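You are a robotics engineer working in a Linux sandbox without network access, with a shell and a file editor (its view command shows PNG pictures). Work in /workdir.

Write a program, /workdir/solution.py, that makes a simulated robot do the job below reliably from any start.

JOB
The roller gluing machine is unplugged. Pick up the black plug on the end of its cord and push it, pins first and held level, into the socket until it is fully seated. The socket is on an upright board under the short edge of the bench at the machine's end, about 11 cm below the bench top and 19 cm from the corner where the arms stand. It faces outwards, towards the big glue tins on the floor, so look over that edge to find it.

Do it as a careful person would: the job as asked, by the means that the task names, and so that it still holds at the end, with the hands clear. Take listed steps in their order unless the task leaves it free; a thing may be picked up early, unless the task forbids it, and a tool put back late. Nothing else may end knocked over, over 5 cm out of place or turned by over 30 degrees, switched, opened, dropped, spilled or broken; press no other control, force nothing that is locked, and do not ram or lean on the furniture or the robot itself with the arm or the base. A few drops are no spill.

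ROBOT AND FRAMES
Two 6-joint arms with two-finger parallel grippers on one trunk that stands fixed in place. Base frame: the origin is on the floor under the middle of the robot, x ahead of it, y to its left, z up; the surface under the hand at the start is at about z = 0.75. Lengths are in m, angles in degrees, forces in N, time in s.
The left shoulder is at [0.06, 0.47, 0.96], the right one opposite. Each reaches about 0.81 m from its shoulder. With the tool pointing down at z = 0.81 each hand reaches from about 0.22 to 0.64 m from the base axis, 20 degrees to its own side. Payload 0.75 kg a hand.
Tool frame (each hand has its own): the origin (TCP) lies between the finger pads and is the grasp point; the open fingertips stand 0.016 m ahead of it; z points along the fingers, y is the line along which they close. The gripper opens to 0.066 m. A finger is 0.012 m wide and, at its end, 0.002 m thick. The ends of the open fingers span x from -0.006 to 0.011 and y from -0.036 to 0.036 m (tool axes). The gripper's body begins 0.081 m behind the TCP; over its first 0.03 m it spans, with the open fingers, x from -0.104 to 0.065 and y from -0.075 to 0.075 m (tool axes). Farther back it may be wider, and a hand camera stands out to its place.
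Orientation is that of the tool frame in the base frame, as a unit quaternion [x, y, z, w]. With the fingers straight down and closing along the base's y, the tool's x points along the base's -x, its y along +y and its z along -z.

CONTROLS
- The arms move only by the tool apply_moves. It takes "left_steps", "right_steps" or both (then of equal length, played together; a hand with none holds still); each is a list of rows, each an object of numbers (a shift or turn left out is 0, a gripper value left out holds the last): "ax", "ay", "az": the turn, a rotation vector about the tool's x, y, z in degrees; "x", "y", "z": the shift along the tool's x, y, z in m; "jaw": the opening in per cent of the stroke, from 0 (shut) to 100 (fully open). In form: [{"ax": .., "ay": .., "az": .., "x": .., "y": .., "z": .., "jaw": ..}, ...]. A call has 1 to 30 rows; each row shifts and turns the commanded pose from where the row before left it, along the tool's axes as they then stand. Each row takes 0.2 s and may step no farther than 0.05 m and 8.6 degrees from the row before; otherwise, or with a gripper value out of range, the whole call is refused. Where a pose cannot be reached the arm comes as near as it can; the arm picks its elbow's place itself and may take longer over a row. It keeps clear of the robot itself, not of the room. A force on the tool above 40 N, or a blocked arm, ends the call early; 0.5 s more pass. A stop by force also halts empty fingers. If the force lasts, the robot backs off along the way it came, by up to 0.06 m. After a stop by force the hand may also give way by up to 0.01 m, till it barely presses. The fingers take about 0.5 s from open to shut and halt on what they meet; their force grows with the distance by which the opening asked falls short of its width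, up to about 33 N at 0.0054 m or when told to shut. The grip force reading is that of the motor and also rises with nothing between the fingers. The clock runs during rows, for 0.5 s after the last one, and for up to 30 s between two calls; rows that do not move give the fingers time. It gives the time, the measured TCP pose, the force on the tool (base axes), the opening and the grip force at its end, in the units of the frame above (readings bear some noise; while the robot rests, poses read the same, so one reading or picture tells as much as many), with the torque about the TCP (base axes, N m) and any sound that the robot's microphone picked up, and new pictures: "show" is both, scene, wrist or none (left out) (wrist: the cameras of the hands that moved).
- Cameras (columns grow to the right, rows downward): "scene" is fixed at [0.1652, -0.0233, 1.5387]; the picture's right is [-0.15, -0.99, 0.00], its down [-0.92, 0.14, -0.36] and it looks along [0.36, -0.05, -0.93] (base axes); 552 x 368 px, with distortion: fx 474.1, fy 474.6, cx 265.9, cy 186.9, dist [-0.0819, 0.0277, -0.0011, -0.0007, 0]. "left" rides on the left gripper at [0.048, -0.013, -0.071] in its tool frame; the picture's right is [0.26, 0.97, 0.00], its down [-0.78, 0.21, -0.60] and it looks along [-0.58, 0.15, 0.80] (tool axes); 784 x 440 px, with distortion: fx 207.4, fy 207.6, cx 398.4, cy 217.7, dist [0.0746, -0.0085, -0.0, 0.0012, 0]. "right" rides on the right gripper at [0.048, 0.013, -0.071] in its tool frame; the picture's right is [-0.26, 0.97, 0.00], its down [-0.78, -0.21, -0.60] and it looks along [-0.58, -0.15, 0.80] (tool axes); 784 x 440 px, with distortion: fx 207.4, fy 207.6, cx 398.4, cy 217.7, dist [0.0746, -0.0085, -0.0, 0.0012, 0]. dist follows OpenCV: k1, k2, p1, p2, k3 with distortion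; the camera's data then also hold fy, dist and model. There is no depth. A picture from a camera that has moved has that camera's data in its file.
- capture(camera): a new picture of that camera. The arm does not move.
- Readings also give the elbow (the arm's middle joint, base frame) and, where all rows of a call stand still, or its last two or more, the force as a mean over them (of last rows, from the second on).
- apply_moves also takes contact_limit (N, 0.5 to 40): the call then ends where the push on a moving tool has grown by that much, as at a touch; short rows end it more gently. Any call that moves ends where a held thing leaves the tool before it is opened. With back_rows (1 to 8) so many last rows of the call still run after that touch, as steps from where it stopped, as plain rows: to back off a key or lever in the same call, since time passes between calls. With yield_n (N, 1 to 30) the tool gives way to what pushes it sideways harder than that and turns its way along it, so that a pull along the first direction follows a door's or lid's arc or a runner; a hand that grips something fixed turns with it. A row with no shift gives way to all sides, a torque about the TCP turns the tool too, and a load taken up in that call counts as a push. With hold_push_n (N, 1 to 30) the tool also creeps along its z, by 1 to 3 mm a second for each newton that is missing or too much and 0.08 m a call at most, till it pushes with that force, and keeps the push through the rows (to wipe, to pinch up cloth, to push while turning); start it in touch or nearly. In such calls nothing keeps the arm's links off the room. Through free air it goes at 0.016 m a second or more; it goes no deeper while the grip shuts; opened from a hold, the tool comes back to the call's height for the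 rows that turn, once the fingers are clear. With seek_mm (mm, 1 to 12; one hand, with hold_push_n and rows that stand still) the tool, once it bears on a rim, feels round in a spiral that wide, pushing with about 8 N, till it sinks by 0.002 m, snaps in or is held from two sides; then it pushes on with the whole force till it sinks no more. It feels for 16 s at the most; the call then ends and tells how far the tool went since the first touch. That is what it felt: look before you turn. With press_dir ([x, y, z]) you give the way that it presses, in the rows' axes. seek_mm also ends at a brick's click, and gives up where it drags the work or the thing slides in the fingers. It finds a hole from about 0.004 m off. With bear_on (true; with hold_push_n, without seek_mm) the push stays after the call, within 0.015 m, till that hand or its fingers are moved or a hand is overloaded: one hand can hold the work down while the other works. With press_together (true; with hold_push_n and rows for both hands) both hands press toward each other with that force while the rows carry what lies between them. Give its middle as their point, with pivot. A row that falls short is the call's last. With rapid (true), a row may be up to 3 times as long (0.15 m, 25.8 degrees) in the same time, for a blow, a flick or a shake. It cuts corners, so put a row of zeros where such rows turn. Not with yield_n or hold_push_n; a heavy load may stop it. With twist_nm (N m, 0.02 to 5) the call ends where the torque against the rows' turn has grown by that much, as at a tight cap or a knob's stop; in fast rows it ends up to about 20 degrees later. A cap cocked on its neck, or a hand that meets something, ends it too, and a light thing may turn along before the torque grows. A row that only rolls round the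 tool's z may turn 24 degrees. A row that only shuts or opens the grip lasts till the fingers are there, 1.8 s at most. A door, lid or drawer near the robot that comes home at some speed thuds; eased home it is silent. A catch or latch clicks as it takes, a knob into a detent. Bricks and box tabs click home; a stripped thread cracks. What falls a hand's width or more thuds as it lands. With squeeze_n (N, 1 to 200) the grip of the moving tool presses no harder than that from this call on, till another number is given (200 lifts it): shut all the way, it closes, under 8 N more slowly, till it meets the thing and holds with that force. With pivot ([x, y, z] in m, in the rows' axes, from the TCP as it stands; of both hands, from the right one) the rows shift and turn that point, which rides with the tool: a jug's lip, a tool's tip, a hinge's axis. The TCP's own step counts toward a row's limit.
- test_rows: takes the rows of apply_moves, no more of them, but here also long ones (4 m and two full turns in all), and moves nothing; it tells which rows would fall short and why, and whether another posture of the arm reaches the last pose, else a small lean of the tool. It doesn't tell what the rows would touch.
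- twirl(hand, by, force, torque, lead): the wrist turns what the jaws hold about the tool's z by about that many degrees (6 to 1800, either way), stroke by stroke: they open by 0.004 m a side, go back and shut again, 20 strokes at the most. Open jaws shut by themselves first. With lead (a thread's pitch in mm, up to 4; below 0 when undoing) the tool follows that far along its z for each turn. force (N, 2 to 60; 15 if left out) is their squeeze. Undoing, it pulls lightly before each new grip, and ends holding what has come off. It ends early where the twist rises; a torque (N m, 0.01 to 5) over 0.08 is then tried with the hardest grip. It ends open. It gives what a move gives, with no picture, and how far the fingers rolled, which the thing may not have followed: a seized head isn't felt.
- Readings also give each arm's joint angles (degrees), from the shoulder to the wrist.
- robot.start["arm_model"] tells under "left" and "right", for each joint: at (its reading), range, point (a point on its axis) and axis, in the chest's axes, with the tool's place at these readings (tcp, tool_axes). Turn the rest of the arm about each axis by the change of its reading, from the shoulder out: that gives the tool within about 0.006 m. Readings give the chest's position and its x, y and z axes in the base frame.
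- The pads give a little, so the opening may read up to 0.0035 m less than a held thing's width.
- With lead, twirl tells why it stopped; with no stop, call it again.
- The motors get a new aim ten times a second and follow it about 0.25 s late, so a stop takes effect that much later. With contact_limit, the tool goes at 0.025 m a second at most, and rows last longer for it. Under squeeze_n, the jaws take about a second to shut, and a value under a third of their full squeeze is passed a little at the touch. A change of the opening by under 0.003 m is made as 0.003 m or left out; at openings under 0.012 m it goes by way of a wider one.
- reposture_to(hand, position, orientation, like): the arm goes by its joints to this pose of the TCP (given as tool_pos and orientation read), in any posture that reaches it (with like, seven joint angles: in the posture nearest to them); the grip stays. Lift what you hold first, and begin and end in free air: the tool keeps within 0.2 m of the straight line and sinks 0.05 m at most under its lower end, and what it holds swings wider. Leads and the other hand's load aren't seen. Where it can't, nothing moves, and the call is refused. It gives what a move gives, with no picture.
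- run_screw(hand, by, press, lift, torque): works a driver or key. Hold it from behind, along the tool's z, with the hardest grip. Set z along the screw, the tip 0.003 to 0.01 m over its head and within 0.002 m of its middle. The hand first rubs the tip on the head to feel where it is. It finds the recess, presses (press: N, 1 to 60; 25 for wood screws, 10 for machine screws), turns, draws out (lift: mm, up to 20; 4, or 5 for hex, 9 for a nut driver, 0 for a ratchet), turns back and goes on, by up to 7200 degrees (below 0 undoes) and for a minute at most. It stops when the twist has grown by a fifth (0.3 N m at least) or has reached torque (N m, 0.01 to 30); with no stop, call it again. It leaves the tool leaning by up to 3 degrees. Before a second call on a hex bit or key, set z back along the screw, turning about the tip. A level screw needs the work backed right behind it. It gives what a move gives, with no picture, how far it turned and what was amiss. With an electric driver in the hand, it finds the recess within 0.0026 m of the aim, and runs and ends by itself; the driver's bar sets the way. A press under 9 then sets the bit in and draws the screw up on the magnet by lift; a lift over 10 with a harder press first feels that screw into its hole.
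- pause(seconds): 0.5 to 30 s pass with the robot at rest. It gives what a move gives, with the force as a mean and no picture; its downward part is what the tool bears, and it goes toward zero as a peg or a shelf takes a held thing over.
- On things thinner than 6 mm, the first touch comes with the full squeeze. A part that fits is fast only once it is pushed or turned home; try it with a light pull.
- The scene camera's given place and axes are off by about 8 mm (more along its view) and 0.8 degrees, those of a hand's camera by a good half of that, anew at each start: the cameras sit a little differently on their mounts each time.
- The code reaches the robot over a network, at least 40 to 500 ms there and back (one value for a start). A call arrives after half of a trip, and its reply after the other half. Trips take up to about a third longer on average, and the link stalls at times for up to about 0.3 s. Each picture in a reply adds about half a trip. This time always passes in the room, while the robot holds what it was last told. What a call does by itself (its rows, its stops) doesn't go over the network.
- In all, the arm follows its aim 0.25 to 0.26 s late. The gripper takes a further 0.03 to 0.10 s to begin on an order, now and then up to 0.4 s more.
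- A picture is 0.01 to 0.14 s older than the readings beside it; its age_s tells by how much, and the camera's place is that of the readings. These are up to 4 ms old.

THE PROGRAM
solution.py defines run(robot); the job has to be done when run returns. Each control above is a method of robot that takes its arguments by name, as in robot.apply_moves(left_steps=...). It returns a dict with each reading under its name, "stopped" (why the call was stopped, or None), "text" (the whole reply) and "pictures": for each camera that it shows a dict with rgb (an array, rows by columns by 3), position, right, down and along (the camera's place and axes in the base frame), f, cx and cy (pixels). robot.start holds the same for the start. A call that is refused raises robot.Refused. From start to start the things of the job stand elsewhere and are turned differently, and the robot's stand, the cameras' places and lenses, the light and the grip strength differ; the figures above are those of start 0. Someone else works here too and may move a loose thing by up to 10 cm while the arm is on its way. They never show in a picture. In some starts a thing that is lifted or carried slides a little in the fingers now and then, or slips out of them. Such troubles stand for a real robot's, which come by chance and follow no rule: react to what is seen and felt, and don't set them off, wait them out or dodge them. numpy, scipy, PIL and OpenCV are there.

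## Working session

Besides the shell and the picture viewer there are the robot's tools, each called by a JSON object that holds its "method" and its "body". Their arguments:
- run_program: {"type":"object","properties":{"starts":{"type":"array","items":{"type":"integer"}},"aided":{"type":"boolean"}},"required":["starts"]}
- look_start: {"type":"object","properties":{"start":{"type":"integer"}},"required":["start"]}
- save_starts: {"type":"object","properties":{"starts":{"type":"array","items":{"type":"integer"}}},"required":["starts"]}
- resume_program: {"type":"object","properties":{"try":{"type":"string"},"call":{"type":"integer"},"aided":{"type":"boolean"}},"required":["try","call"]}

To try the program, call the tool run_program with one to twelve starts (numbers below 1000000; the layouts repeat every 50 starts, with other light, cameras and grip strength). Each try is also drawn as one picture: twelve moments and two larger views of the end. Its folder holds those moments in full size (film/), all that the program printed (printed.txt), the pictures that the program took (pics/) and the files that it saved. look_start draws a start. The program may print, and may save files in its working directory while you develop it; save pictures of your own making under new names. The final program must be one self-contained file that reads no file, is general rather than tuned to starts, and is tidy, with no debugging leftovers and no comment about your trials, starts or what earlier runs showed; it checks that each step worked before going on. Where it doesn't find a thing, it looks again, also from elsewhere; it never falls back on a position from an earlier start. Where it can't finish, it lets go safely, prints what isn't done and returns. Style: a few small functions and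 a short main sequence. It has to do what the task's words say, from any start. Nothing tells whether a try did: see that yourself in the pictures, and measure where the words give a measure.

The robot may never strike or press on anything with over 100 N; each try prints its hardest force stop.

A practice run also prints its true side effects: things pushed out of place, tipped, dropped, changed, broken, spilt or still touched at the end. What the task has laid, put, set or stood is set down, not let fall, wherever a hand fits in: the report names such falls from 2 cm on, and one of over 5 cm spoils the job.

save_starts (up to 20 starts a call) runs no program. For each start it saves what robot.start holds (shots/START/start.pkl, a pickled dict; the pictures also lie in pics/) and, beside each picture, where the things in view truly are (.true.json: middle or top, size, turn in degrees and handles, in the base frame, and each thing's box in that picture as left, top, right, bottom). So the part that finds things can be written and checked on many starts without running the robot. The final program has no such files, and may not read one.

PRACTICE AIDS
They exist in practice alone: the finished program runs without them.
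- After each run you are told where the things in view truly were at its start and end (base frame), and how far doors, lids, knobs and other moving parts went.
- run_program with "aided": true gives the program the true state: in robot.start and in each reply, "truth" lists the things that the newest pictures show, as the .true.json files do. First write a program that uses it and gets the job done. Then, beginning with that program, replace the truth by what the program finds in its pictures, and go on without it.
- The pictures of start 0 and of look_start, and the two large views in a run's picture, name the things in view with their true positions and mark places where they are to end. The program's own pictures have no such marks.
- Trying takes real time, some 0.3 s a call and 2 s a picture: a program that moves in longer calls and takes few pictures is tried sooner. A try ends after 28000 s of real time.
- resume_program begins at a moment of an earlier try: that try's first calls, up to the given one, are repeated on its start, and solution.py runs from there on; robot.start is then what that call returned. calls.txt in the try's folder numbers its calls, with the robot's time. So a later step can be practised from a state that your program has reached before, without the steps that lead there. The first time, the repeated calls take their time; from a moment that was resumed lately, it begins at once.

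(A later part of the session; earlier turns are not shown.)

```bash
cd /workdir && ls && cat build.sh && wc -l src/* && cat src/a_geometry.py src/b_vision.py
```

```text
build.sh
debug.txt
dev
pics
runs
shots
solution.py
src
src_024
src_025
src_030
src_031
src_034
src_036
start0
summ.py
#!/bin/sh
cd /workdir; cat src/a_geometry.py src/b_vision.py src/c_arm.py src/d_job.py > solution.py
[ "$1" = final ] || cat $1 src/z_debug.py >> solution.py
python -c "import ast;ast.parse(open('solution.py').read())"
  102 src/a_geometry.py
  166 src/b_vision.py
  189 src/c_arm.py
  399 src/d_job.py
   51 src/z_debug.py
  907 total
import itertools

import cv2
import numpy as np
from scipy.optimize import least_squares
from scipy.spatial.transform import Rotation

MM = 0.001


# ---------------------------------------------------------------- poses (4 x 4 matrices)

def pose(axes=np.eye(3), origin=(0, 0, 0)):
    return np.vstack([np.column_stack([axes, origin]), [0, 0, 0, 1]])


def shift(x=0, y=0, z=0):
    return pose(origin=(x, y, z))


def turn(x=0, y=0, z=0):
    return pose(Rotation.from_rotvec((x, y, z), degrees=True).as_matrix())


def aim(z, x):
    """The turn whose z axis is z and whose x axis is nearest to x."""
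    z, y = unit(z), unit(np.cross(z, x))
    return pose(np.column_stack([np.cross(y, z), y, z]))


def unit(v):
    return np.asarray(v) / (np.linalg.norm(v, axis=-1, keepdims=True) + 1e-12)


def inv(a):
    return np.linalg.inv(a)


def carry(a, points):
    return np.asarray(points) @ a[:3, :3].T + a[:3, 3]


def between(a, b):
    """The shift and the turn (degrees) that lead from a to b, in a's axes."""
    d = inv(a) @ b
    return np.r_[d[:3, 3], Rotation.from_matrix(d[:3, :3]).as_rotvec(degrees=True)]


def moved(a, by):
    return a @ shift(*by[:3]) @ turn(*by[3:])


def heading(a):
    return np.degrees(np.arctan2(a[1, 0], a[0, 0]))


# ---------------------------------------------------------------- shapes (convex parts, as points)

def rounded(corners, radius):
    k = np.arange(150) + 0.5
    z, angle = 1 - k / 75, 2.39996 * k
    ball = np.column_stack([np.sqrt(1 - z * z) * np.cos(angle), np.sqrt(1 - z * z) * np.sin(angle), z])
    return (np.array(corners, float)[:, None] + radius * ball).reshape(-1, 3) * MM


def block(x, y, z, radius):
    return rounded(list(itertools.product(*[(a + radius, b - radius) for a, b in (x, y, z)])), radius)


def ring(centre, radius, axis):
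    angle = np.linspace(0, 2 * np.pi, 24, endpoint=False)
    circle = radius * np.column_stack([np.cos(angle), np.sin(angle), 0 * angle])
    return (np.roll(circle, axis + 1, 1) + centre) * MM


def fingers(width, front, back):
    """The two wedges of a gripper between two depths (mm) along the tool's z."""
    tip, root = np.array([-2.2, 7.9, 0.35, 2.0]), np.array([-17.7, 17.6, 4.35, 20.4])
    cuts = [(tip + (root - tip) * (16 - z) / 46, z) for z in (front, back)]
    return [np.array([(x, side * (width / 2 / MM + y), z) for cut, z in cuts for x in cut[:2] for y in cut[2:]]) * MM
            for side in (1, -1)]


def finger_shape(width, back):
    """The fingers' outline from their tips to a depth (mm) along the tool's z."""
    return [(part, 1) for part in fingers(width, 16, back)] + [(part, None) for part in fingers(width, back + 1, -60)]


# A shape lists its parts with a weight for their outlines: above 0 for a dark part, below 0 for a bright one,
# None for a part that only hides others.
# The plug's origin is the middle of its body, its pins point along -z and its cord along -y.
# The socket's origin is the middle of its face, and its z points out of the face.
BODY = block((-18, 18), (-20, 20), (-12, 12), 6)
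BOOT = np.vstack([ring((0, y, 0), 5.5, 1) for y in (-18, -35.5)])
PINS = [rounded([(x, 0, -12), (x, 0, -28.7)], 2.3) for x in (-9.5, 9.5)]
PLUG = [(BODY, 1), (BOOT, 1)]
SOCKET = [(block((-42, 42), (-42, 42), (-9.5, 0), 3), -0.5)] + [(ring((x, 0, 0.4), 2.65, 2), 3) for x in (-9.5, 9.5)]
PIN_TIPS, GRIPPED = shift(z=-0.031), shift(y=-0.027)
HAND = block((-110, 75), (-85, 85), (-230, 20), 5)
HAND_CORNERS = np.array([(x, side * y, z) for side in (1, -1) for x, y, z in
                         ((22, 75, -81), (-22, 75, -81), (65, 25, -67), (-104, 25, -95))]) * MM
BENCH = 0.75


# ---------------------------------------------------------------- seeing

GLARE = 0.35        # pixels by which the bright side of an edge spreads over the dark one


def best(fits):
    return max(fits, key=lambda fit: fit[0], default=(0, None))


class View:
    """A picture, the camera that took it, and the fitting of outlines to its edges."""

    def __init__(self, picture, place=None):
        axes = np.column_stack([picture[k] for k in ("right", "down", "along")])
        self.place = pose(axes, picture["position"]) if place is None else place
        self.lens = np.array([[picture["f"], 0, picture["cx"]], [0, picture["fy"], picture["cy"]], [0, 0, 1]])
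        self.dist = np.array(picture["dist"], float)
        self.rgb = np.asarray(picture["rgb"], np.float32)
        self.grey = self.rgb @ np.float32([0.45, 0.45, 0.1])
        self.level = cv2.GaussianBlur(self.grey, (0, 0), 5) + 15
        self.size = np.array(self.grey.shape[::-1])
        self.hidden = np.zeros(self.grey.shape, np.uint8)

    def pixels(self, points):
        p = carry(inv(self.place), points)
        xy = p[:, :2] / np.maximum(p[:, 2:], 0.2 * np.linalg.norm(p, axis=1, keepdims=True))
        r2 = np.minimum((xy * xy).sum(1, keepdims=True), 4)
        xy = xy * (1 + self.dist[0] * r2 + self.dist[1] * r2 * r2) + r2 * self.dist[3:1:-1] \
            + 2 * xy * (xy @ self.dist[3:1:-1])[:, None]
        return xy * self.lens.diagonal()[:2] + self.lens[:2, 2]

    def rays(self, pixels):
        xy = cv2.undistortPoints(np.float64(pixels).reshape(-1, 1, 2), self.lens, self.dist)[:, 0]
        return np.column_stack([xy, np.ones(len(xy))]) @ self.place[:3, :3].T

    def cover(self, parts, margin=0):
        mask = np.zeros(self.grey.shape, np.uint8)
        for part in parts:
            hull = np.int32(np.round(cv2.convexHull(np.float32(self.pixels(part)))))
            cv2.fillConvexPoly(mask, hull, 1)
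            if margin:
                cv2.polylines(mask, [hull], True, 1, 2 * margin)
        return mask

    def outline(self, shape, at):
        """Points on the shape's outline (own frame), their outward normals in the picture, and their signs."""
        found, hulls = [], []
        for part, sign in shape:
            uv = self.pixels(carry(at, part))
            k = cv2.convexHull(np.float32(uv), returnPoints=False)[:, 0]
            hulls.append(uv[k])
            if sign is not None:
                k = np.r_[k, k[0]]
                run = np.r_[0, np.cumsum(np.linalg.norm(np.diff(uv[k], axis=0), axis=1))]
                s = np.arange(0, run[-1], 2.0)
                on, ahead, behind = (np.column_stack([np.interp((s + d) % run[-1], run, c)
                                                      for c in np.column_stack([uv[k], part[k]]).T])
                                     for d in (0, 1, -1))
                normal = unit((ahead - behind)[:, 1::-1] * (1, -1))
                found.append(np.column_stack([on, normal, np.full(len(s), sign), np.full(len(s), len(hulls) - 1)]))
        found = np.vstack(found)
        found = found[np.all((found[:, :2] > 3) & (found[:, :2] < self.size - 4), axis=1)]
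        for i, hull in enumerate(hulls):
            sides = unit((np.roll(hull, -1, 0) - hull)[:, ::-1] * (1, -1))
            outside = (found[:, :2] @ sides.T - (hull * sides).sum(1)).max(1) > 1.5
            found = found[outside | (found[:, 8] == i) | (found[:, 7] * (shape[i][1] or 0) < 0)]
        found = found[self.hidden[np.int32(found[:, 1]), np.int32(found[:, 0])] == 0]
        return found[:, 2:5], found[:, 5:7], found[:, 7]

    def slopes(self, blur):
        soft = cv2.GaussianBlur(self.grey, (0, 0), blur)
        return np.dstack(np.gradient(soft)[::-1]) * (blur + 0.7) / self.level[..., None]

    @staticmethod
    def edges(slopes, uv, normal, sign):
        """How strongly the picture brightens outwards (sign 1), darkens (-1) or does either (0) at uv[point, k]."""
        rise = (cv2.remap(slopes, np.float32(uv), None, cv2.INTER_LINEAR) * normal[:, None]).sum(2)
        return rise * np.sign(sign)[:, None]

    def search(self, shape, guesses, reach, keep=4):
        """Slides each guess across the picture by up to reach pixels; gives the best poses."""
        slopes, ranked = self.slopes(1.8), []
        steps = np.array(list(itertools.product(np.arange(-reach, reach + 1, 2.0), repeat=2)))
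        for at in guesses:
            points, normal, sign = (a[::2] for a in self.outline(shape, at))
            if len(points) > 8:
                uv = self.pixels(carry(at, points))[:, None] + steps
                score = np.abs(sign) @ np.tanh(self.edges(slopes, uv, normal, sign) / 0.15) / (np.abs(sign).sum() + 8)
                here = self.pixels([at[:3, 3]])[0]
                rays = unit(self.rays([here, here + steps[score.argmax()]]))
                slide = (rays[1] - rays[0]) * np.linalg.norm(at[:3, 3] - self.place[:3, 3])
                ranked.append((score.max(), shift(*slide) @ at))
        return [at for _, at in sorted(ranked, key=lambda r: -r[0])[:keep]]

    def fit(self, shape, at, prior, doubt, widths=(3, 3, 2, 2, 1.5, 1.5, 1, 1)):
        """Draws the outline on to the edges, held to prior with the doubt (m, degrees); gives a score and the pose."""
        slopes, across = self.slopes(0.7), np.arange(-8, 8.1, 0.25)
        stiffness, tiny = np.diag(1 / np.square(doubt)), np.array([1e-5] * 3 + [1e-2] * 3)
        for width in widths:
            points, normal, sign = self.outline(shape, at)
            if len(points) < 10:
                return 0, at
            uv = self.pixels(carry(at, points))
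            outward = (across - GLARE * np.sign(sign)[:, None])[..., None] * normal[:, None]
            edge = np.maximum(self.edges(slopes, uv[:, None] + outward, normal, sign), 0)
            peak = np.zeros_like(edge)
            peak[:, 1:-1] = np.tanh(edge[:, 1:-1] / 0.12) ** 2 * (edge[:, 1:-1] > edge[:, :-2]) * (edge[:, 1:-1] >= edge[:, 2:])
            jac = np.column_stack([((self.pixels(carry(moved(at, d), points)) - uv) * normal).sum(1)
                                   for d in np.diag(tiny)]) / tiny
            step = np.zeros(6)
            for _ in range(4):
                like = peak * np.exp(-0.5 * ((across - (jac @ step)[:, None]) / width) ** 2)
                like *= np.abs(sign)[:, None] / (like.sum(1, keepdims=True) + 0.25)
                weight = like.sum(1)[:, None] / (4 * width ** 2)
                step = np.linalg.solve(jac.T @ (weight * jac) + stiffness,
                                       jac.T @ (like @ across) / (4 * width ** 2) + stiffness @ between(at, prior))
            at = moved(at, step)
        agree = (np.sqrt(peak) * np.exp(-0.5 * (across - (jac @ step)[:, None]) ** 2)).max(1)
        return np.abs(sign) @ agree / (np.abs(sign).sum() + 10), at

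    def find(self, shape, guess, spread, doubt, turns=(np.eye(4),)):
        """The best fit within spread (m) of the guess, tried with each of the turns: its score and its pose."""
        sight = guess[:3, 3] - self.place[:3, 3]
        far = np.linalg.norm(sight)
        depths = 0.03 * np.arange(-int(spread / far / 0.03), int(spread / far / 0.03) + 1)
        guesses = [shift(*sight * depth) @ guess @ other for depth in depths for other in turns]
        starts = self.search(shape, guesses, 2 * np.ceil(0.6 * spread / far * self.lens[0, 0]), keep=6)
        return best([(0, guess)] + [self.fit(shape, at, at, [spread] * 3 + list(doubt)) for at in starts])

    def from_above(self, low, high, level):
        """A map of the level plane between two corners, 2 mm a pixel: its points and how wood-like each looks."""
        x, y = np.meshgrid(np.arange(low[0], high[0], 2 * MM), np.arange(low[1], high[1], 2 * MM))
        points = np.dstack([x, y, np.full(x.shape, level)])
        uv = np.float32(self.pixels(points.reshape(-1, 3)).reshape(*x.shape, 2))
        logs = np.log(cv2.GaussianBlur(self.rgb, (0, 0), 0.8) + 12)
        woody = np.minimum(logs[..., 1], np.log(180)) + 2 * (logs[..., 0] - logs[..., 2])
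        woody[self.hidden > 0] = np.nan
        return points, cv2.remap(np.float32(woody), uv, None, cv2.INTER_NEAREST, borderValue=np.nan)


def dark_spots(view, corner):
    """Places on the bench where a dark, plug-sized thing has bare wood round it, the likeliest first."""
    points, woody = view.from_above(corner + (-0.08, -0.42), corner + (0.46, 0.08), BENCH + 0.025)

    def round_about(radius):
        angles = np.linspace(0, 2 * np.pi, 24, endpoint=False)
        steps = np.int32(np.round(radius * np.column_stack([np.cos(angles), np.sin(angles)])))
        return np.sort([np.roll(woody, step, (0, 1)) for step in steps], axis=0)

    score = np.nan_to_num(round_about(21)[7] - np.maximum(round_about(6)[20], round_about(2)[20]))
    score[np.isnan(round_about(21)[17] + round_about(12)[23])] = 0
    score = cv2.GaussianBlur(score, (0, 0), 2)
    peaks = (score == cv2.dilate(score, np.ones((31, 31)))) & (score > 0.4)
    peaks[:35], peaks[-35:], peaks[:, :35], peaks[:, -35:] = (False,) * 4
    return points[peaks][np.argsort(-score[peaks])]


def clutter_round(view, spot):
    """Marks what differs from the bare wood round a spot on the bench."""
    logs = np.log(cv2.medianBlur(np.uint8(view.rgb), 13) + 12.0)
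    logs -= np.median(logs[view.cover([spot + ring((0, 0, 0), 60, 2)]) > 0], axis=0)
    differs = (np.abs(logs).max(2) > 0.5) | (np.ptp(logs, axis=2) > 0.14)
    differs[view.cover([spot + ring((0, 0, 0), 40, 2)]) > 0] = False
    return cv2.dilate(np.uint8(differs), np.ones((21, 21)))
```

```bash
cd /workdir && cat src/c_arm.py
```

```text
# ---------------------------------------------------------------- moving

STIFFNESS = np.array([2.8, 3.2, 4.0, 1.5, 2.0, 1.0])    # N m for each degree that a joint is off its aim
SAG = np.array([0.1, 0.9, -0.15, 0, 0.25, 0])           # degrees by which a joint rests beyond its aim
FRICTION = np.array([0.25, 1.35, 0.35, 0, 0.4, 0])      # degrees of aim that pass before a bending joint follows
JOINTS = [0, 1, 3, 4, 5, 6]
STRETCHED = 50


class Chain:
    """The kinematics of one arm."""

    def __init__(self, start, side):
        model = start["arm_model"][side]
        chest = pose(np.transpose(start["chest axes"]), start["chest position"])
        self.zero = np.array(model["at"])[JOINTS]
        self.low, self.high = np.array(model["range"])[JOINTS].T
        self.axes = unit(np.array(model["axis"])[JOINTS] @ chest[:3, :3].T)
        self.points = carry(chest, model["point"])[JOINTS]
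        self.end = chest @ pose(Rotation.from_matrix(np.transpose(model["tool_axes"])).as_matrix(), model["tcp"])

    def forward(self, joints):
        """The tool's pose and the Jacobian."""
        link, axes, points = np.eye(4), [], []
        spins = Rotation.from_rotvec(self.axes * (joints - self.zero)[:, None], degrees=True).as_matrix()
        for axis, point, spin in zip(self.axes, self.points, spins):
            axes.append(link[:3, :3] @ axis)
            points.append(carry(link, point))
            link = link @ pose(spin, point - spin @ point)
        tool = link @ self.end
        return tool, np.vstack([np.cross(axes, tool[:3, 3] - points).T, np.transpose(axes)])

    def solve(self, goal, joints):
        """The joints near the given ones that put the tool at goal, or None."""
        for _ in range(60):
            tool, jac = self.forward(joints)
            miss = np.r_[goal[:3, 3] - tool[:3, 3], Rotation.from_matrix(goal[:3, :3] @ tool[:3, :3].T).as_rotvec()]
            if np.abs(miss).max() < 1e-5:
                return joints
            step = np.degrees(np.linalg.solve(jac.T @ jac + 1e-5 * np.eye(6), jac.T @ miss))
            joints = joints + step * min(1, 20 / np.abs(step).max())
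            joints[2] = max(joints[2], 3)
        return None

    def postures(self, goal):
        """All elbow-up postures for goal within the joints' ranges."""
        heading = np.degrees(np.arctan2(*(goal[:3, 3] - self.points[0])[1::-1]))
        here = np.degrees(np.arctan2(*(self.end[:3, 3] - self.points[0])[1::-1]))
        first = self.solve(goal, np.array([self.zero[0] + self.axes[0, 2] * (heading - here), 40, 70, 0, 50, 0]))
        if first is None:
            return []
        both = [first, first * (1, 1, 1, 1, -1, 1) + (0, 0, 0, 180, 0, 180)]
        both = [(joints + 180) % 360 - 180 for joints in both]
        return [joints for joints in both if np.all((self.low < joints) & (joints < self.high))]


class Trouble(Exception):
    """A step did not work."""


def insist(worked, otherwise):
    if not worked:
        raise Trouble(otherwise)


class Arm(Chain):
    """One arm: moves planned in its joints, with their friction allowed for, and its hand's camera."""

    def __init__(self, robot, side):
        super().__init__(robot.start, side)
        self.robot, self.side = robot, side
        self.lead = np.array([FRICTION, -FRICTION]) - SAG
        self.mount, self.mount_score, self.brightest = None, 0, robot.start["pictures"][side]["rgb"]
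        self.held, self.taken_at, self.other, self.clicked = None, None, None, False
        self.halt(robot.start)

    def note(self, reply):
        self.reply = reply
        self.tool = pose(Rotation.from_quat(reply[self.side + "_orientation"]).as_matrix(), reply[self.side + "_tool_pos"])
        self.width = reply[self.side + "_width"]
        angles = np.array(reply[self.side + "_joint angles"], float)[JOINTS]
        joints = self.solve(self.tool, angles)
        self.joints = angles if joints is None else joints

    def halt(self, reply):
        """At the start and after a stop of either arm, the rows count from where the tool stands."""
        self.note(reply)
        self.sent = self.joints

    def nearest(self, goal, held, joints, damping=0.1):
        """The joints near the given ones that bring what the tool holds nearest to goal, its place before its turn."""
        def misses(trial):
            miss = between(goal, self.forward(trial)[0] @ held)
            return np.r_[3 * miss[:3] / MM, miss[3:], damping * (trial - joints)]

        low, high = self.low + 0.4, np.clip(joints, self.high - 0.05 - np.maximum(self.lead[0], 0.2), self.high) + 1e-6
        return least_squares(misses, np.clip(joints, low, high), bounds=(low, high), xtol=1e-6).x

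    def drive(self, aims, jaw=None, rest=0, stride=0.04, **options):
        """Leads the joints' aims straight to new ones; tells whether the move ran to its end."""
        aims = np.clip(aims, self.low + 0.05, self.high - 0.05)
        for count in itertools.count(1):
            path = [self.forward(joints)[0] for joints in np.linspace(self.sent, aims, count + 1)]
            steps = np.array([between(a, b) for a, b in zip(path, path[1:])])
            if np.all(np.linalg.norm(steps.reshape(-1, 2, 3), axis=2) < (stride, 7.5)):
                break
        rows = [dict(zip(("x", "y", "z", "ax", "ay", "az"), map(float, step))) for step in steps] + [{}] * rest
        if jaw is not None:
            rows[0]["jaw"] = jaw
        for part in np.array_split(rows, (len(rows) + 29) // 30):
            self.note(self.robot.apply_moves(**{self.side + "_steps": list(part)}, **options))
            self.clicked |= "snap" in str(self.reply.get("heard"))
            if self.reply["stopped"]:
                self.other.halt(self.reply)
            if self.reply["stopped"] or "out of reach" in self.reply["text"]:
                self.halt(self.reply)
                return False
        self.sent = aims
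        return True

    def lead_to(self, joints, **options):
        """One move to these joints, aiming past them by what each joint is known to lag."""
        before, miss = self.joints, joints - self.joints
        there = np.abs(miss) < np.minimum(FRICTION, 0.08)
        done = self.drive(np.where(there, self.sent, joints + np.where(miss > 0, *self.lead)), **options)
        lag = np.clip(self.sent - self.joints, -2 * FRICTION - SAG, 2 * FRICTION - SAG)
        for lead, way in zip(self.lead, (1, -1)) if done else ():
            learnt = np.where(way * (self.joints - before) > 0.1, (lead + lag) / 2, way * np.maximum(way * lead, way * lag))
            lead[:] = np.where(way * miss > 0.08, learnt, lead)
        return done

    def reach(self, joints, within=1.0, **options):
        """Moves to these joints and, given a tolerance (m), corrects till the tool rests that near.
        With the elbow nearly straight, friction alone can read as a blow, so it goes on there while it gains ground."""
        off = np.inf
        for _ in range(5):
            done = self.lead_to(joints, **options)
            before, off = off, np.linalg.norm(between(self.tool, self.forward(joints)[0])[:3])
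            if off < within if done else self.joints[2] > STRETCHED or off > before - 0.001:
                break
        return done or off < 0.004

    def go(self, goal, held=np.eye(4), near=None, damping=0.1, **options):
        """Moves what the tool holds to goal, in the posture that it has or in one near the given joints."""
        return self.reach(self.nearest(goal, held, self.joints if near is None else np.array(near, float), damping), **options)

    def press(self, goal, held, force):
        """Aims the joints so that what the tool holds, held up short of goal, pushes with the force (N, base axes)."""
        joints = self.nearest(goal, held, self.joints, 0.5)
        tool, jac = self.forward(joints)
        torques = jac.T @ np.r_[force, np.cross(tool[:3, :3] @ held[:3, 3], force)]
        onward = self.nearest(shift(*0.005 * unit(force)) @ goal, held, joints, 0.5) - joints
        return self.drive(joints + np.where(onward > -0.02, *self.lead) + torques / STIFFNESS, rest=2)

    def relax(self):
        return self.drive(self.joints - SAG, rest=1)

    def grip(self, jaw):
        self.drive(self.sent, jaw=jaw, rest=2)
        self.held = None

    def take(self, held, narrowest, widest):
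        """Shuts the fingers on a thing at this pose in the tool's frame; tells whether they met it."""
        self.grip(0)
        if narrowest < self.width < widest:
            self.held, self.taken_at, self.clicked = held, self.joints, False
        return self.holds()

    def holds(self):
        return self.held is not None and self.width > 0.006

    def look(self, calibrate=False):
        """A picture from the hand. The open fingertips show how the camera really sits on the hand;
        each pixel's brightest value over all such pictures sets them off against a light ground."""
        self.drive(self.sent, show="wrist")
        picture = self.reply["pictures"][self.side]
        view = View(picture)
        if calibrate:
            self.brightest = np.maximum(self.brightest, picture["rgb"])
            tips = View({**picture, "rgb": self.brightest})
            score, seen = tips.find(finger_shape(self.width, -20), self.tool, 0.018, (0.3, 0.3, 0.3))
            if score > self.mount_score:
                self.mount, self.mount_score = inv(seen) @ view.place, score
        if self.mount is not None:
            view.place = self.tool @ self.mount
        view.hidden = view.cover([carry(self.tool, part) for part in fingers(self.width, 16, -60)], 3)
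        return view
```

```bash
cd /workdir && cat src/d_job.py
```

```text
# ---------------------------------------------------------------- finding the socket and the plug

FACING = turn(x=-90)           # the socket faces +y; a plug turned like this has its cord up
HAND_OVER = turn(z=195)        # the plug upright, its cord towards the left hand
ON_BOTH_PINS = [turn(x=tilt) for tilt in (-45, 0, 28)]                         # how the plug may rest on the bench
ON_ONE_PIN = [turn(x=25) @ turn(y=roll) for roll in (-30, 30)]
TAKING, PLUGGING = (44, 50, 74, 75, 44, 110), (38, 33, 95, 46, 20, -61)        # postures of the left arm
RESTING = np.array([4, -16, 118, 0, 77, 4])
RAISING = np.array([0, -12, 0, 0, 0, 0])
SURVEY = turn(z=45) @ turn(y=160) @ shift(0.03, 0, -0.13)                      # the right tool, looking at the origin


def find_socket(left):
    """Looks back under the bench's edge, from further places if need be."""
    guesses = [shift(x, y, BENCH - 0.11) @ FACING for x in np.arange(0.33, 0.64, 0.025) for y in np.arange(-0.12, 0.12, 0.015)]
    for place in ((0.46, 0.13, 0.75), (0.40, 0.14, 0.72), (0.52, 0.14, 0.72), (0.46, 0.19, 0.78)):
        left.go(shift(*place) @ turn(x=-15) @ HAND_OVER @ boot_grip(50, 30), near=TAKING, jaw=100)
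        view = left.look(calibrate=True)
        score, socket = best(view.find(SOCKET, at, 0.015, (5, 5, 5)) for at in view.search(SOCKET, guesses, 16, keep=3))
        if score > 0.6:
            return socket
    raise Trouble("the socket was not found")


def plug_on_bench(view, corner, spread, stances, expected=None):
    """The plug in a view of the bench, as expected or in one of the stances; or None."""
    turns = [turn(z=yaw) @ stance for yaw in range(0, 360, 20) for stance in stances]
    fits = [view.find(PLUG, shift(*spot), spread, (15, 4, 10), turns) for spot in dark_spots(view, corner)[:3]]
    if expected is not None:
        score, plug = view.find(PLUG, expected, 0.03, (8, 8, 8))
        fits.append((score + 0.05, plug))
    score, plug = best(fits)
    if score < 0.55:
        return None
    boot_in_bench = plug[2, 1] > np.sin(np.radians(37))        # then the outline was matched end for end
    return plug @ turn(z=180 * boot_in_bench)


def find_plug(robot, left, right, socket):
    """The plug as the right hand sees it, and the scene camera's view, shifted to agree with that."""
    corner = socket[:2, 3] - (0.19, 0)
    scene = View(robot.capture(camera="scene")["pictures"]["scene"])
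    scene.hidden = scene.cover([carry(arm.tool, HAND) for arm in (left, right)])
    seen = plug_on_bench(scene, corner, 0.008, ON_BOTH_PINS)
    spots = [shift(*corner + step, BENCH + 0.025) for step in ((0.13, -0.1), (0.05, -0.18), (0.19, -0.07))]
    for spot in spots if seen is None else [seen] + spots:
        right.go(shift(*spot[:3, 3]) @ SURVEY, near=(45, 40, 70, 0, 60, 0), damping=0.01, jaw=100)
        plug = plug_on_bench(right.look(calibrate=True), corner, 0.025, ON_BOTH_PINS + ON_ONE_PIN, seen)
        if plug is not None:
            if spot is seen and np.linalg.norm((plug - seen)[:2, 3]) < 0.05:
                scene.place = shift(*(plug - seen)[:3, 3]) @ scene.place
            return scene, plug
    raise Trouble("the plug was not found")


def follow(view, shape, guess, spread, name):
    """A thing that should be near the guess; searched for more widely if it is not."""
    found = view.find(shape, guess, spread, (5, 5, 5))
    if found[0] < 0.65:
        turns = [turn(*by) for by in itertools.product((-14, 0, 14), repeat=3) if np.count_nonzero(by) < 3]
        score, at = view.find(shape, guess, spread + 0.008, (8, 8, 8), turns)
        found = best([found, (score - 0.05, at)])
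    if found[0] < 0.5:
        raise Trouble(f"the {name} is not where it should be")
    return found[1]


# ---------------------------------------------------------------- picking the plug up and handing it over

def body_grip(lean, side, flip):
    """The right tool in the plug's frame: across the body from behind, leaning away from the cord."""
    return shift(0, 0.004, -0.006) @ turn(x=-lean) @ turn(y=side) @ aim((0, 0, -1), (0, flip, 0)) @ shift(-0.003, 0, -0.016)


def boot_grip(rise, swing):
    """The left tool in the plug's frame: across the cord's boot, slanting towards the body."""
    along = (turn(y=-swing) @ turn(x=rise))[:3, :3] @ (0, 0, -1)
    return shift(0, -0.0235, 0) @ aim(along, (0, 1, 0)) @ shift(-0.008, 0, -0.016)


def spare_reach(arm, tool, posture):
    """The degrees by which the shoulder could still be lowered with the tool there."""
    return arm.high[1] - arm.nearest(tool, np.eye(4), np.array(posture, float), 0.01)[1]


def choose_boot_grip(left, socket):
    """The farther the socket, the more the hand has to point along the arm."""
    for grip in (boot_grip(50, 30), boot_grip(46, 35), boot_grip(43, 42)):
        if spare_reach(left, socket @ shift(z=0.02) @ grip, PLUGGING) > 3:
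            break
    return grip


def choose_meeting(left, socket, grip):
    """Where the plug changes hands: over the bench's end, and well within the left arm's reach."""
    for nearer, yaw in ((0.06, 0), (0.075, 5), (0.09, 10), (0.105, 15)):
        meeting = shift(socket[0, 3] - nearer, socket[1, 3] - 0.10, BENCH + 0.07) @ turn(z=yaw) @ HAND_OVER
        if spare_reach(left, meeting @ grip, TAKING) > 7:
            break
    return meeting


def strain(joints):
    """How hard a posture is on the arm: 0 when it is well within its reach."""
    return max(0, 18 - joints[2]) + 3 * max(0, joints[1] - 67) + max(0, 15 - joints[4]) + max(0, abs(joints[5]) - 165)


def crowding(view, clutter, tool):
    """How low the hand's corners hang over the bench and over the things on it."""
    corners = carry(tool, HAND_CORNERS)
    u, v = np.int32(np.clip(view.pixels(corners), 0, view.size - 1)).T
    height = (corners[:, 2] - BENCH) / MM
    return 0.5 * clutter[v, u] @ np.maximum(170 - height, 0) + 2 * max(0, 60 - height.min())


def choose_body_grip(right, plug, meeting, scene):
    """The grip, the plug's pose in it, the postures for taking and giving, and whether the left hand has room then.
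    The cord unwinds on the way. A grip that leans towards the cord leaves no room,
    and only serves to stand a tipped plug up, so that a better grip reaches it."""
    clutter = clutter_round(scene, plug[:3, 3])
    standing = shift(*meeting[:3, 3]) @ turn(z=-20) @ turn(x=12)
    leans = [(-45, -1, 100), (-30, -1, 100), (0, -1, 25), (10, -1, 10), (10, 1, 30)]
    leans += itertools.product((20, 30, 45), (1, -1), [0])
    choices = []
    for (lean, flip, tightness), side in itertools.product(leans, (0, -6, 6, -12, 12)):
        grip, squared, goal = body_grip(lean, side, flip), body_grip(lean, 0, flip), meeting if lean >= 0 else standing
        unwind = (heading(goal) + 30) % 360 - (heading(plug) + 30) % 360
        for take, give in itertools.product(right.postures(plug @ grip), right.postures(goal @ squared)):
            winds = abs((give - take) @ (1, 0, 0, 0, 0, -1) - unwind) > 180
            cost = tightness + 3 * (strain(take) + strain(give)) + crowding(scene, clutter, plug @ grip)
            choices.append((cost + 3 * abs(side) + 0.2 * abs(lean - 25) + 30 * winds, grip, inv(squared), take, give, lean >= 0))
    insist(choices, "the plug is out of reach")
    return min(choices, key=lambda choice: choice[0])[1:]


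def hover(right, plug, grip, posture, height, spread):
    """Takes the open hand to a height over its grip, and sees the plug from there."""
    insist(right.go(shift(z=height) @ plug @ grip, near=posture, stride=0.02), "the right hand met something")
    return follow(right.look(calibrate=True), PLUG, plug, spread, "plug")


def pick_up(right, scene, plug, meeting):
    """Takes the plug by its body and holds it up for the left hand. It plans anew if the plug looks otherwise from near."""
    for _ in range(3):
        grip, held, take, give, leaves_room = choose_body_grip(right, plug, meeting, scene)
        _p('grip', between(np.eye(4), grip)[:3] * 1000, grip[:3, 2], take, give, leaves_room)
        right.reach(take + RAISING)
        planned, plug = plug, hover(right, plug, grip, take, 0.05, 0.02)
        if np.linalg.norm(between(planned, plug)[3:]) < 18:
            break
        right.reach(right.joints + RAISING)
    plug = hover(right, plug, grip, take, 0.02, 0.006)
    insist(right.go(plug @ grip, within=0.002, stride=0.015), "the right hand met something")
    insist(right.take(held, 0.031, 0.040), "the plug was not gripped")
    insist(right.go(shift(z=0.04) @ right.tool, stride=0.015), "the plug was not lifted")
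    for joints in (give + RAISING / 2, give):
        insist(right.reach(joints, stride=0.02) and right.width > 0.031, "the plug left the right hand")
    if not leaves_room:
        right.taken_at = right.joints
        raise Trouble("the plug had to be stood up first")


def plug_on_offer(view, right, guess, spread):
    """The plug between the right fingers, as the left hand sees it."""
    shape = PLUG + [(carry(inv(right.held), part), None) for part in fingers(right.width + 0.001, 16, -60)]
    turns = [turn(z=yaw) @ turn(x=tilt) for yaw in (-7, 0, 7) for tilt in (-16, -8, 0, 8, 16)]
    score, plug = view.find(shape, guess, spread, (6, 6, 6), turns)
    return plug if score > 0.65 else follow(view, shape, guess, spread + 0.01, "plug")


def hand_over(right, left, grip):
    """The left hand takes the plug by the boot, and the right hand goes to rest."""
    plug = right.tool @ right.held
    for back, spread, jaw in ((0.08, 0.05, 100), (0.045, 0.012, 100), (0.02, 0.006, 45)):
        done = left.go(plug @ grip @ shift(z=-back), near=TAKING, damping=0.01, stride=back / 2, jaw=jaw)
        insist(done, "the left hand met something")
        plug = plug_on_offer(left.look(calibrate=back > 0.05), right, plug, spread)
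    for _ in range(4):
        insist(left.go(plug @ grip, within=0.001, stride=0.01), "the left hand met something")
        plug = plug_on_offer(left.look(), right, plug, 0.004)
        _p('   boot', between(plug @ grip, left.tool) * (1e3, 1e3, 1e3, 1, 1, 1))
        if np.linalg.norm(between(plug @ grip, left.tool)[:3]) < 0.0025:
            break
    insist(left.take(inv(left.tool) @ plug, 0.008, 0.012), "the boot was not gripped")
    right.grip(100)
    right.go(right.tool @ shift(z=-0.06))
    right.reach(RESTING)
    left.held = inv(left.tool) @ follow(left.look(), PLUG, left.tool @ left.held, 0.006, "plug")
    _p('   held', between(inv(grip), left.held) * (1e3, 1e3, 1e3, 1, 1, 1))
    insist(np.linalg.norm(between(inv(grip), left.held)[3:]) < 15, "the plug sits askew in the left hand")


def set_down(arm):
    """Lowers the held plug on to the bench where it was taken: turned elsewhere, its cord would twist it over."""
    plug = arm.forward(arm.taken_at)[0] @ arm.held
    plug = shift(z=BENCH - carry(plug, np.vstack([BODY] + PINS))[:, 2].min()) @ plug
    arm.reach(arm.taken_at + RAISING / 2, stride=0.02)
    arm.go(shift(z=-0.003) @ plug, arm.held, stride=0.01)


def clear_hands(left, right):
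    """Puts a held plug back on the bench, and takes both hands up and away, open."""
    if left.tool[2, 3] < BENCH:
        left.go(shift(y=0.05) @ left.tool, damping=0.5, stride=0.01)
        left.go(shift(z=0.16) @ left.tool, stride=0.02)
    for arm, jaw in ((left, 45), (right, 100)):
        if arm.holds():
            set_down(arm)
        arm.grip(jaw)
        arm.go(arm.tool @ shift(z=-0.05), damping=0.5, stride=0.015)
        arm.reach(arm.joints + RAISING)
        arm.reach(RESTING)


# ---------------------------------------------------------------- plugging in

ENTRIES = np.array([(-0.2, 0.3), (-0.8, 0.3), (0.6, 0.3), (-0.2, -0.5), (-0.2, 1.0)]) * MM        # aims at the holes


def plug_in_fingers(view, left):
    """The plug held by its boot. Between flat pads it swings two ways but hardly slides, unless the picture says so."""
    guess, pads = left.tool @ left.held, GRIPPED @ aim((0, 1, 0), left.held[1, :3])
    shape = [(carry(inv(pads), part), weight) for part, weight in PLUG]
    score, at = view.fit(shape, guess @ pads, guess @ pads, (0.0002, 0.0005, 0.0005, 2, 0.5, 3), (2, 2, 1.5, 1.5, 1, 1))
    _p('   pads', round(score, 2), between(guess @ pads, at) * (1e3, 1e3, 1e3, 1, 1, 1))
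    slid_score, slid = view.find(PLUG, guess, 0.004, (5, 5, 5))
    score, plug = best([(score, at @ inv(pads)), (slid_score - 0.07, slid)])
    return plug if score > 0.55 else follow(view, PLUG, guess, 0.004, "plug")


def track(view, socket):
    """The socket with its holes hidden. Its rim alone tells its turn and distance poorly, so it is held to the last sight."""
    score, at = view.fit(SOCKET, socket, socket, [0.001] * 3 + [0.3] * 3, (2, 2, 1.5, 1.5, 1, 1))
    _p('   track', round(score, 2), between(socket, at) * (1e3, 1e3, 1e3, 1, 1, 1))
    return at if score > 0.6 else follow(view, SOCKET, socket, 0.004, "socket")


def sight(left, socket, spread=None):
    """Sees the held plug and the socket in one picture; gives the socket and the pin tips' shift and turn from it."""
    insist(left.holds(), "the plug left the left hand")
    view = left.look()
    plug = plug_in_fingers(view, left)
    left.held = inv(left.tool) @ plug
    view.hidden |= view.cover([carry(plug, part) for part in [BODY, BOOT] + PINS], 3)
    socket = follow(view, SOCKET, socket, spread, "socket") if spread else track(view, socket)
    _p('   tips', between(socket, plug @ PIN_TIPS) * (1e3, 1e3, 1e3, 1, 1, 1), _depth())
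    return socket, between(socket, plug @ PIN_TIPS)


def least_yaw(left):
    """The plug may have rolled between the pads. Turned less than this about its cord, it would take the hand into the bench's edge."""
    along = left.held[2, :3]
    return np.degrees(np.arctan2(along[0], -along[2])) - 45


def line_up(left, socket, miss, entry):
    """Steers the pin tips to the mouths of the holes, picture by picture; gives the last sight."""
    for _ in range(10):
        yaw = max(0, least_yaw(left))
        gap, lined_up = miss[2], np.hypot(*miss[:2] - entry) < 0.002 and np.linalg.norm(miss[3:] - (0, yaw, 0)) < 6
        if gap < (0.0008 if lined_up else -0.003):
            break
        goal = shift(*entry, -0.0015 if lined_up and gap < 0.003 else max(0.6 * gap - 0.001, 0.001)) @ turn(y=yaw)
        left.go(socket @ goal, left.held @ PIN_TIPS, damping=0.1 if gap > 0.008 else 0.5, stride=0.01)
        socket, miss = sight(left, socket)
    return socket, miss


def urge(left, socket, miss, entry, force):
    """Pushes the pins in, or draws them out, and gives a new sight. Once they are in the holes, the plug rolls
    between the pads as they guide it: the hand then keeps the boot behind them and pushes along the line to them."""
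    if miss[2] > -0.0012:
        goal, held = shift(*entry, miss[2]) @ turn(y=max(0, least_yaw(left))), PIN_TIPS
        way = socket[:3, :3] @ (0, 0, -1)
    else:
        goal, held = shift(*miss[:3]) @ inv(PIN_TIPS) @ GRIPPED, turn(y=-max(miss[4], least_yaw(left))) @ GRIPPED
        way = (socket @ turn(y=miss[4]))[:3, :3] @ (0, 0.7, -1)
    left.press(socket @ goal, left.held @ held, force * way)
    _p('   force', force)
    return sight(left, socket)


def slide_in(left, socket, miss, entry):
    """Pushes ever harder, and draws back if that fails; gives the socket, and whether the pins now bear the plug."""
    for force in (3, 5, 7, 9, 11, 13, 15, 18):
        if miss[2] > -0.009 and (force <= 7 or miss[2] < -0.003):
            socket, miss = urge(left, socket, miss, entry, force)
    for force in (-3, -6, -9, -12) if miss[2] > -0.0065 else ():
        if miss[2] < -0.003:
            socket, miss = urge(left, socket, miss, entry, force)
    return socket, miss[2] < -0.004


def start_pins(left, socket):
    """Carries the plug over the edge and gets its pins into the holes.
    Each run comes from above and afar, so that no joint has to turn back against its friction near the holes."""
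    insist(left.go(shift(0, 0.07, 0.16) @ socket, left.held, PLUGGING, damping=0.01, stride=0.02), "the plug was not carried")
    left.held = inv(left.tool) @ follow(left.look(), PLUG, left.tool @ left.held, 0.006, "plug")
    for entry in ENTRIES:
        for rise, gap, spread in ((0.04, 0.06, 0.03), (0.015, 0.03, 0.01), (0.005, 0.014, 0.01)):
            insist(left.go(socket @ shift(0, -rise, gap), left.held @ PIN_TIPS, stride=0.015), "the plug was not carried")
            socket, miss = sight(left, socket, spread)
        socket, entered = slide_in(left, *line_up(left, socket, miss, entry), entry)
        if entered:
            return socket
        left.go(socket @ shift(z=0.015), left.held @ PIN_TIPS, damping=0.5, stride=0.01)
    raise Trouble("the pins did not go into the holes")


def inspect(left, socket):
    """The socket, and how far the back of the plug in it stands off its face. Looks from farther back if need be."""
    for _ in range(3):
        view = left.look()
        fingers_alone = view.hidden
        view.hidden = view.hidden | view.cover([carry(socket, block((-20, 20), (-45, 22), (0, 42), 5))])
        seen = view.find(SOCKET, socket, 0.01, (3, 3, 3))[1]
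        view.hidden = fingers_alone
        guesses = [seen @ shift(z=z) for z in np.arange(0.012, 0.03, 0.003)]
        score, plug = best(view.fit(PLUG, at, at, (0.0005, 0.001, 0.003, 2, 2, 2), (2, 1.5, 1, 1)) for at in guesses)
        _p('   tips', round(score, 2), between(seen, plug @ PIN_TIPS) * (1e3, 1e3, 1e3, 1, 1, 1), _depth())
        if score > 0.45:
            return seen, between(seen, plug)[2] + 0.012
        left.go(shift(0, 0.012, 0.005) @ left.tool, damping=0.5)
    raise Trouble("the plug did not stay in the socket")


def push(left, socket, tip, back):
    """Pushes on the plug's back with shut fingertips, as near its middle as the arm reaches and towards its pins,
    ever harder till it clicks, and backs off open."""
    farthest = left.forward(left.nearest(socket @ shift(z=0.025), tip, left.joints, 0.2))[0] @ tip
    spot = socket @ shift(*np.clip(between(socket, farthest)[:2], -0.009, 0.009))
    way = unit(carry(socket, (0, 0, -0.008)) - carry(spot, (0, 0, back)))
    _p('   spot', between(socket, spot)[:2] * 1000)
    left.grip(0)
    if left.width > 0.003:
        left.grip(100)
    else:
        left.go(spot @ shift(z=back + 0.003), tip, within=0.002, stride=0.01, damping=0.2)
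        for force in (6, 12, 17, 22, 27, 32, 38):
            off = between(spot, left.tool @ tip)
            _p('   finger', force, off * (1e3, 1e3, 1e3, 1, 1, 1))
            if np.hypot(*off[:2]) > 0.01 or not left.press(spot @ shift(z=off[2]), tip, force * way) or left.clicked:
                break
        left.relax()
    left.go(shift(-0.005, 0.025, 0.01) @ left.tool, stride=0.01, damping=0.5)
    left.grip(100)


def press_home(left, socket, grip):
    """Lets go of the boot, which lies too far from the pins' line for a firm push, and pushes the plug's back."""
    left.relax()
    left.grip(45)
    left.go(shift(-0.015, 0.04, 0.015) @ left.tool, stride=0.01, damping=0.5)
    tip = inv(aim(grip[:3, 2], (0, 1, 1)) @ shift(0.002, 0, -0.016))        # rolled so that the hand clears the bench
    left.go(socket @ shift(0, -0.01, 0.065), tip, damping=0.2, jaw=100)
    socket, back = inspect(left, socket)
    for _ in range(5):
        left.go(socket @ shift(z=back + 0.018), tip, stride=0.01, damping=0.2)
        socket, back = inspect(left, socket)
        push(left, socket, tip, back)
        socket, back = inspect(left, socket)
        if left.clicked and back < 0.028:
            return
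    raise Trouble("the plug is in the socket but did not click home")


def fetch_and_start(robot, left, right, socket, grip):
    """Gets the pins into the socket; after a mishap it clears the hands and begins again."""
    meeting = choose_meeting(left, socket, grip)
    for tries_left in range(5, -1, -1):
        try:
            pick_up(right, *find_plug(robot, left, right, socket), meeting)
            hand_over(right, left, grip)
            return start_pins(left, socket)
        except Trouble as trouble:
            _p('TROUBLE', trouble)
            if not tries_left:
                raise
            print(f"Once more: {trouble}.")
            clear_hands(left, right)
            socket = find_socket(left)


def run(robot):
    left, right = Arm(robot, "left"), Arm(robot, "right")
    left.other, right.other = right, left
    try:
        right.reach(RESTING)
        socket = find_socket(left)
        grip = choose_boot_grip(left, socket)
        socket = fetch_and_start(robot, left, right, socket, grip)
        press_home(left, socket, grip)
        left.go(shift(-0.03, 0.06, 0.08) @ left.tool, damping=0.5)
        print("The plug is seated in the socket.")
    except (Trouble, robot.Refused) as trouble:
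        print(f"The plug is not seated: {trouble}.")
        clear_hands(left, right)
```

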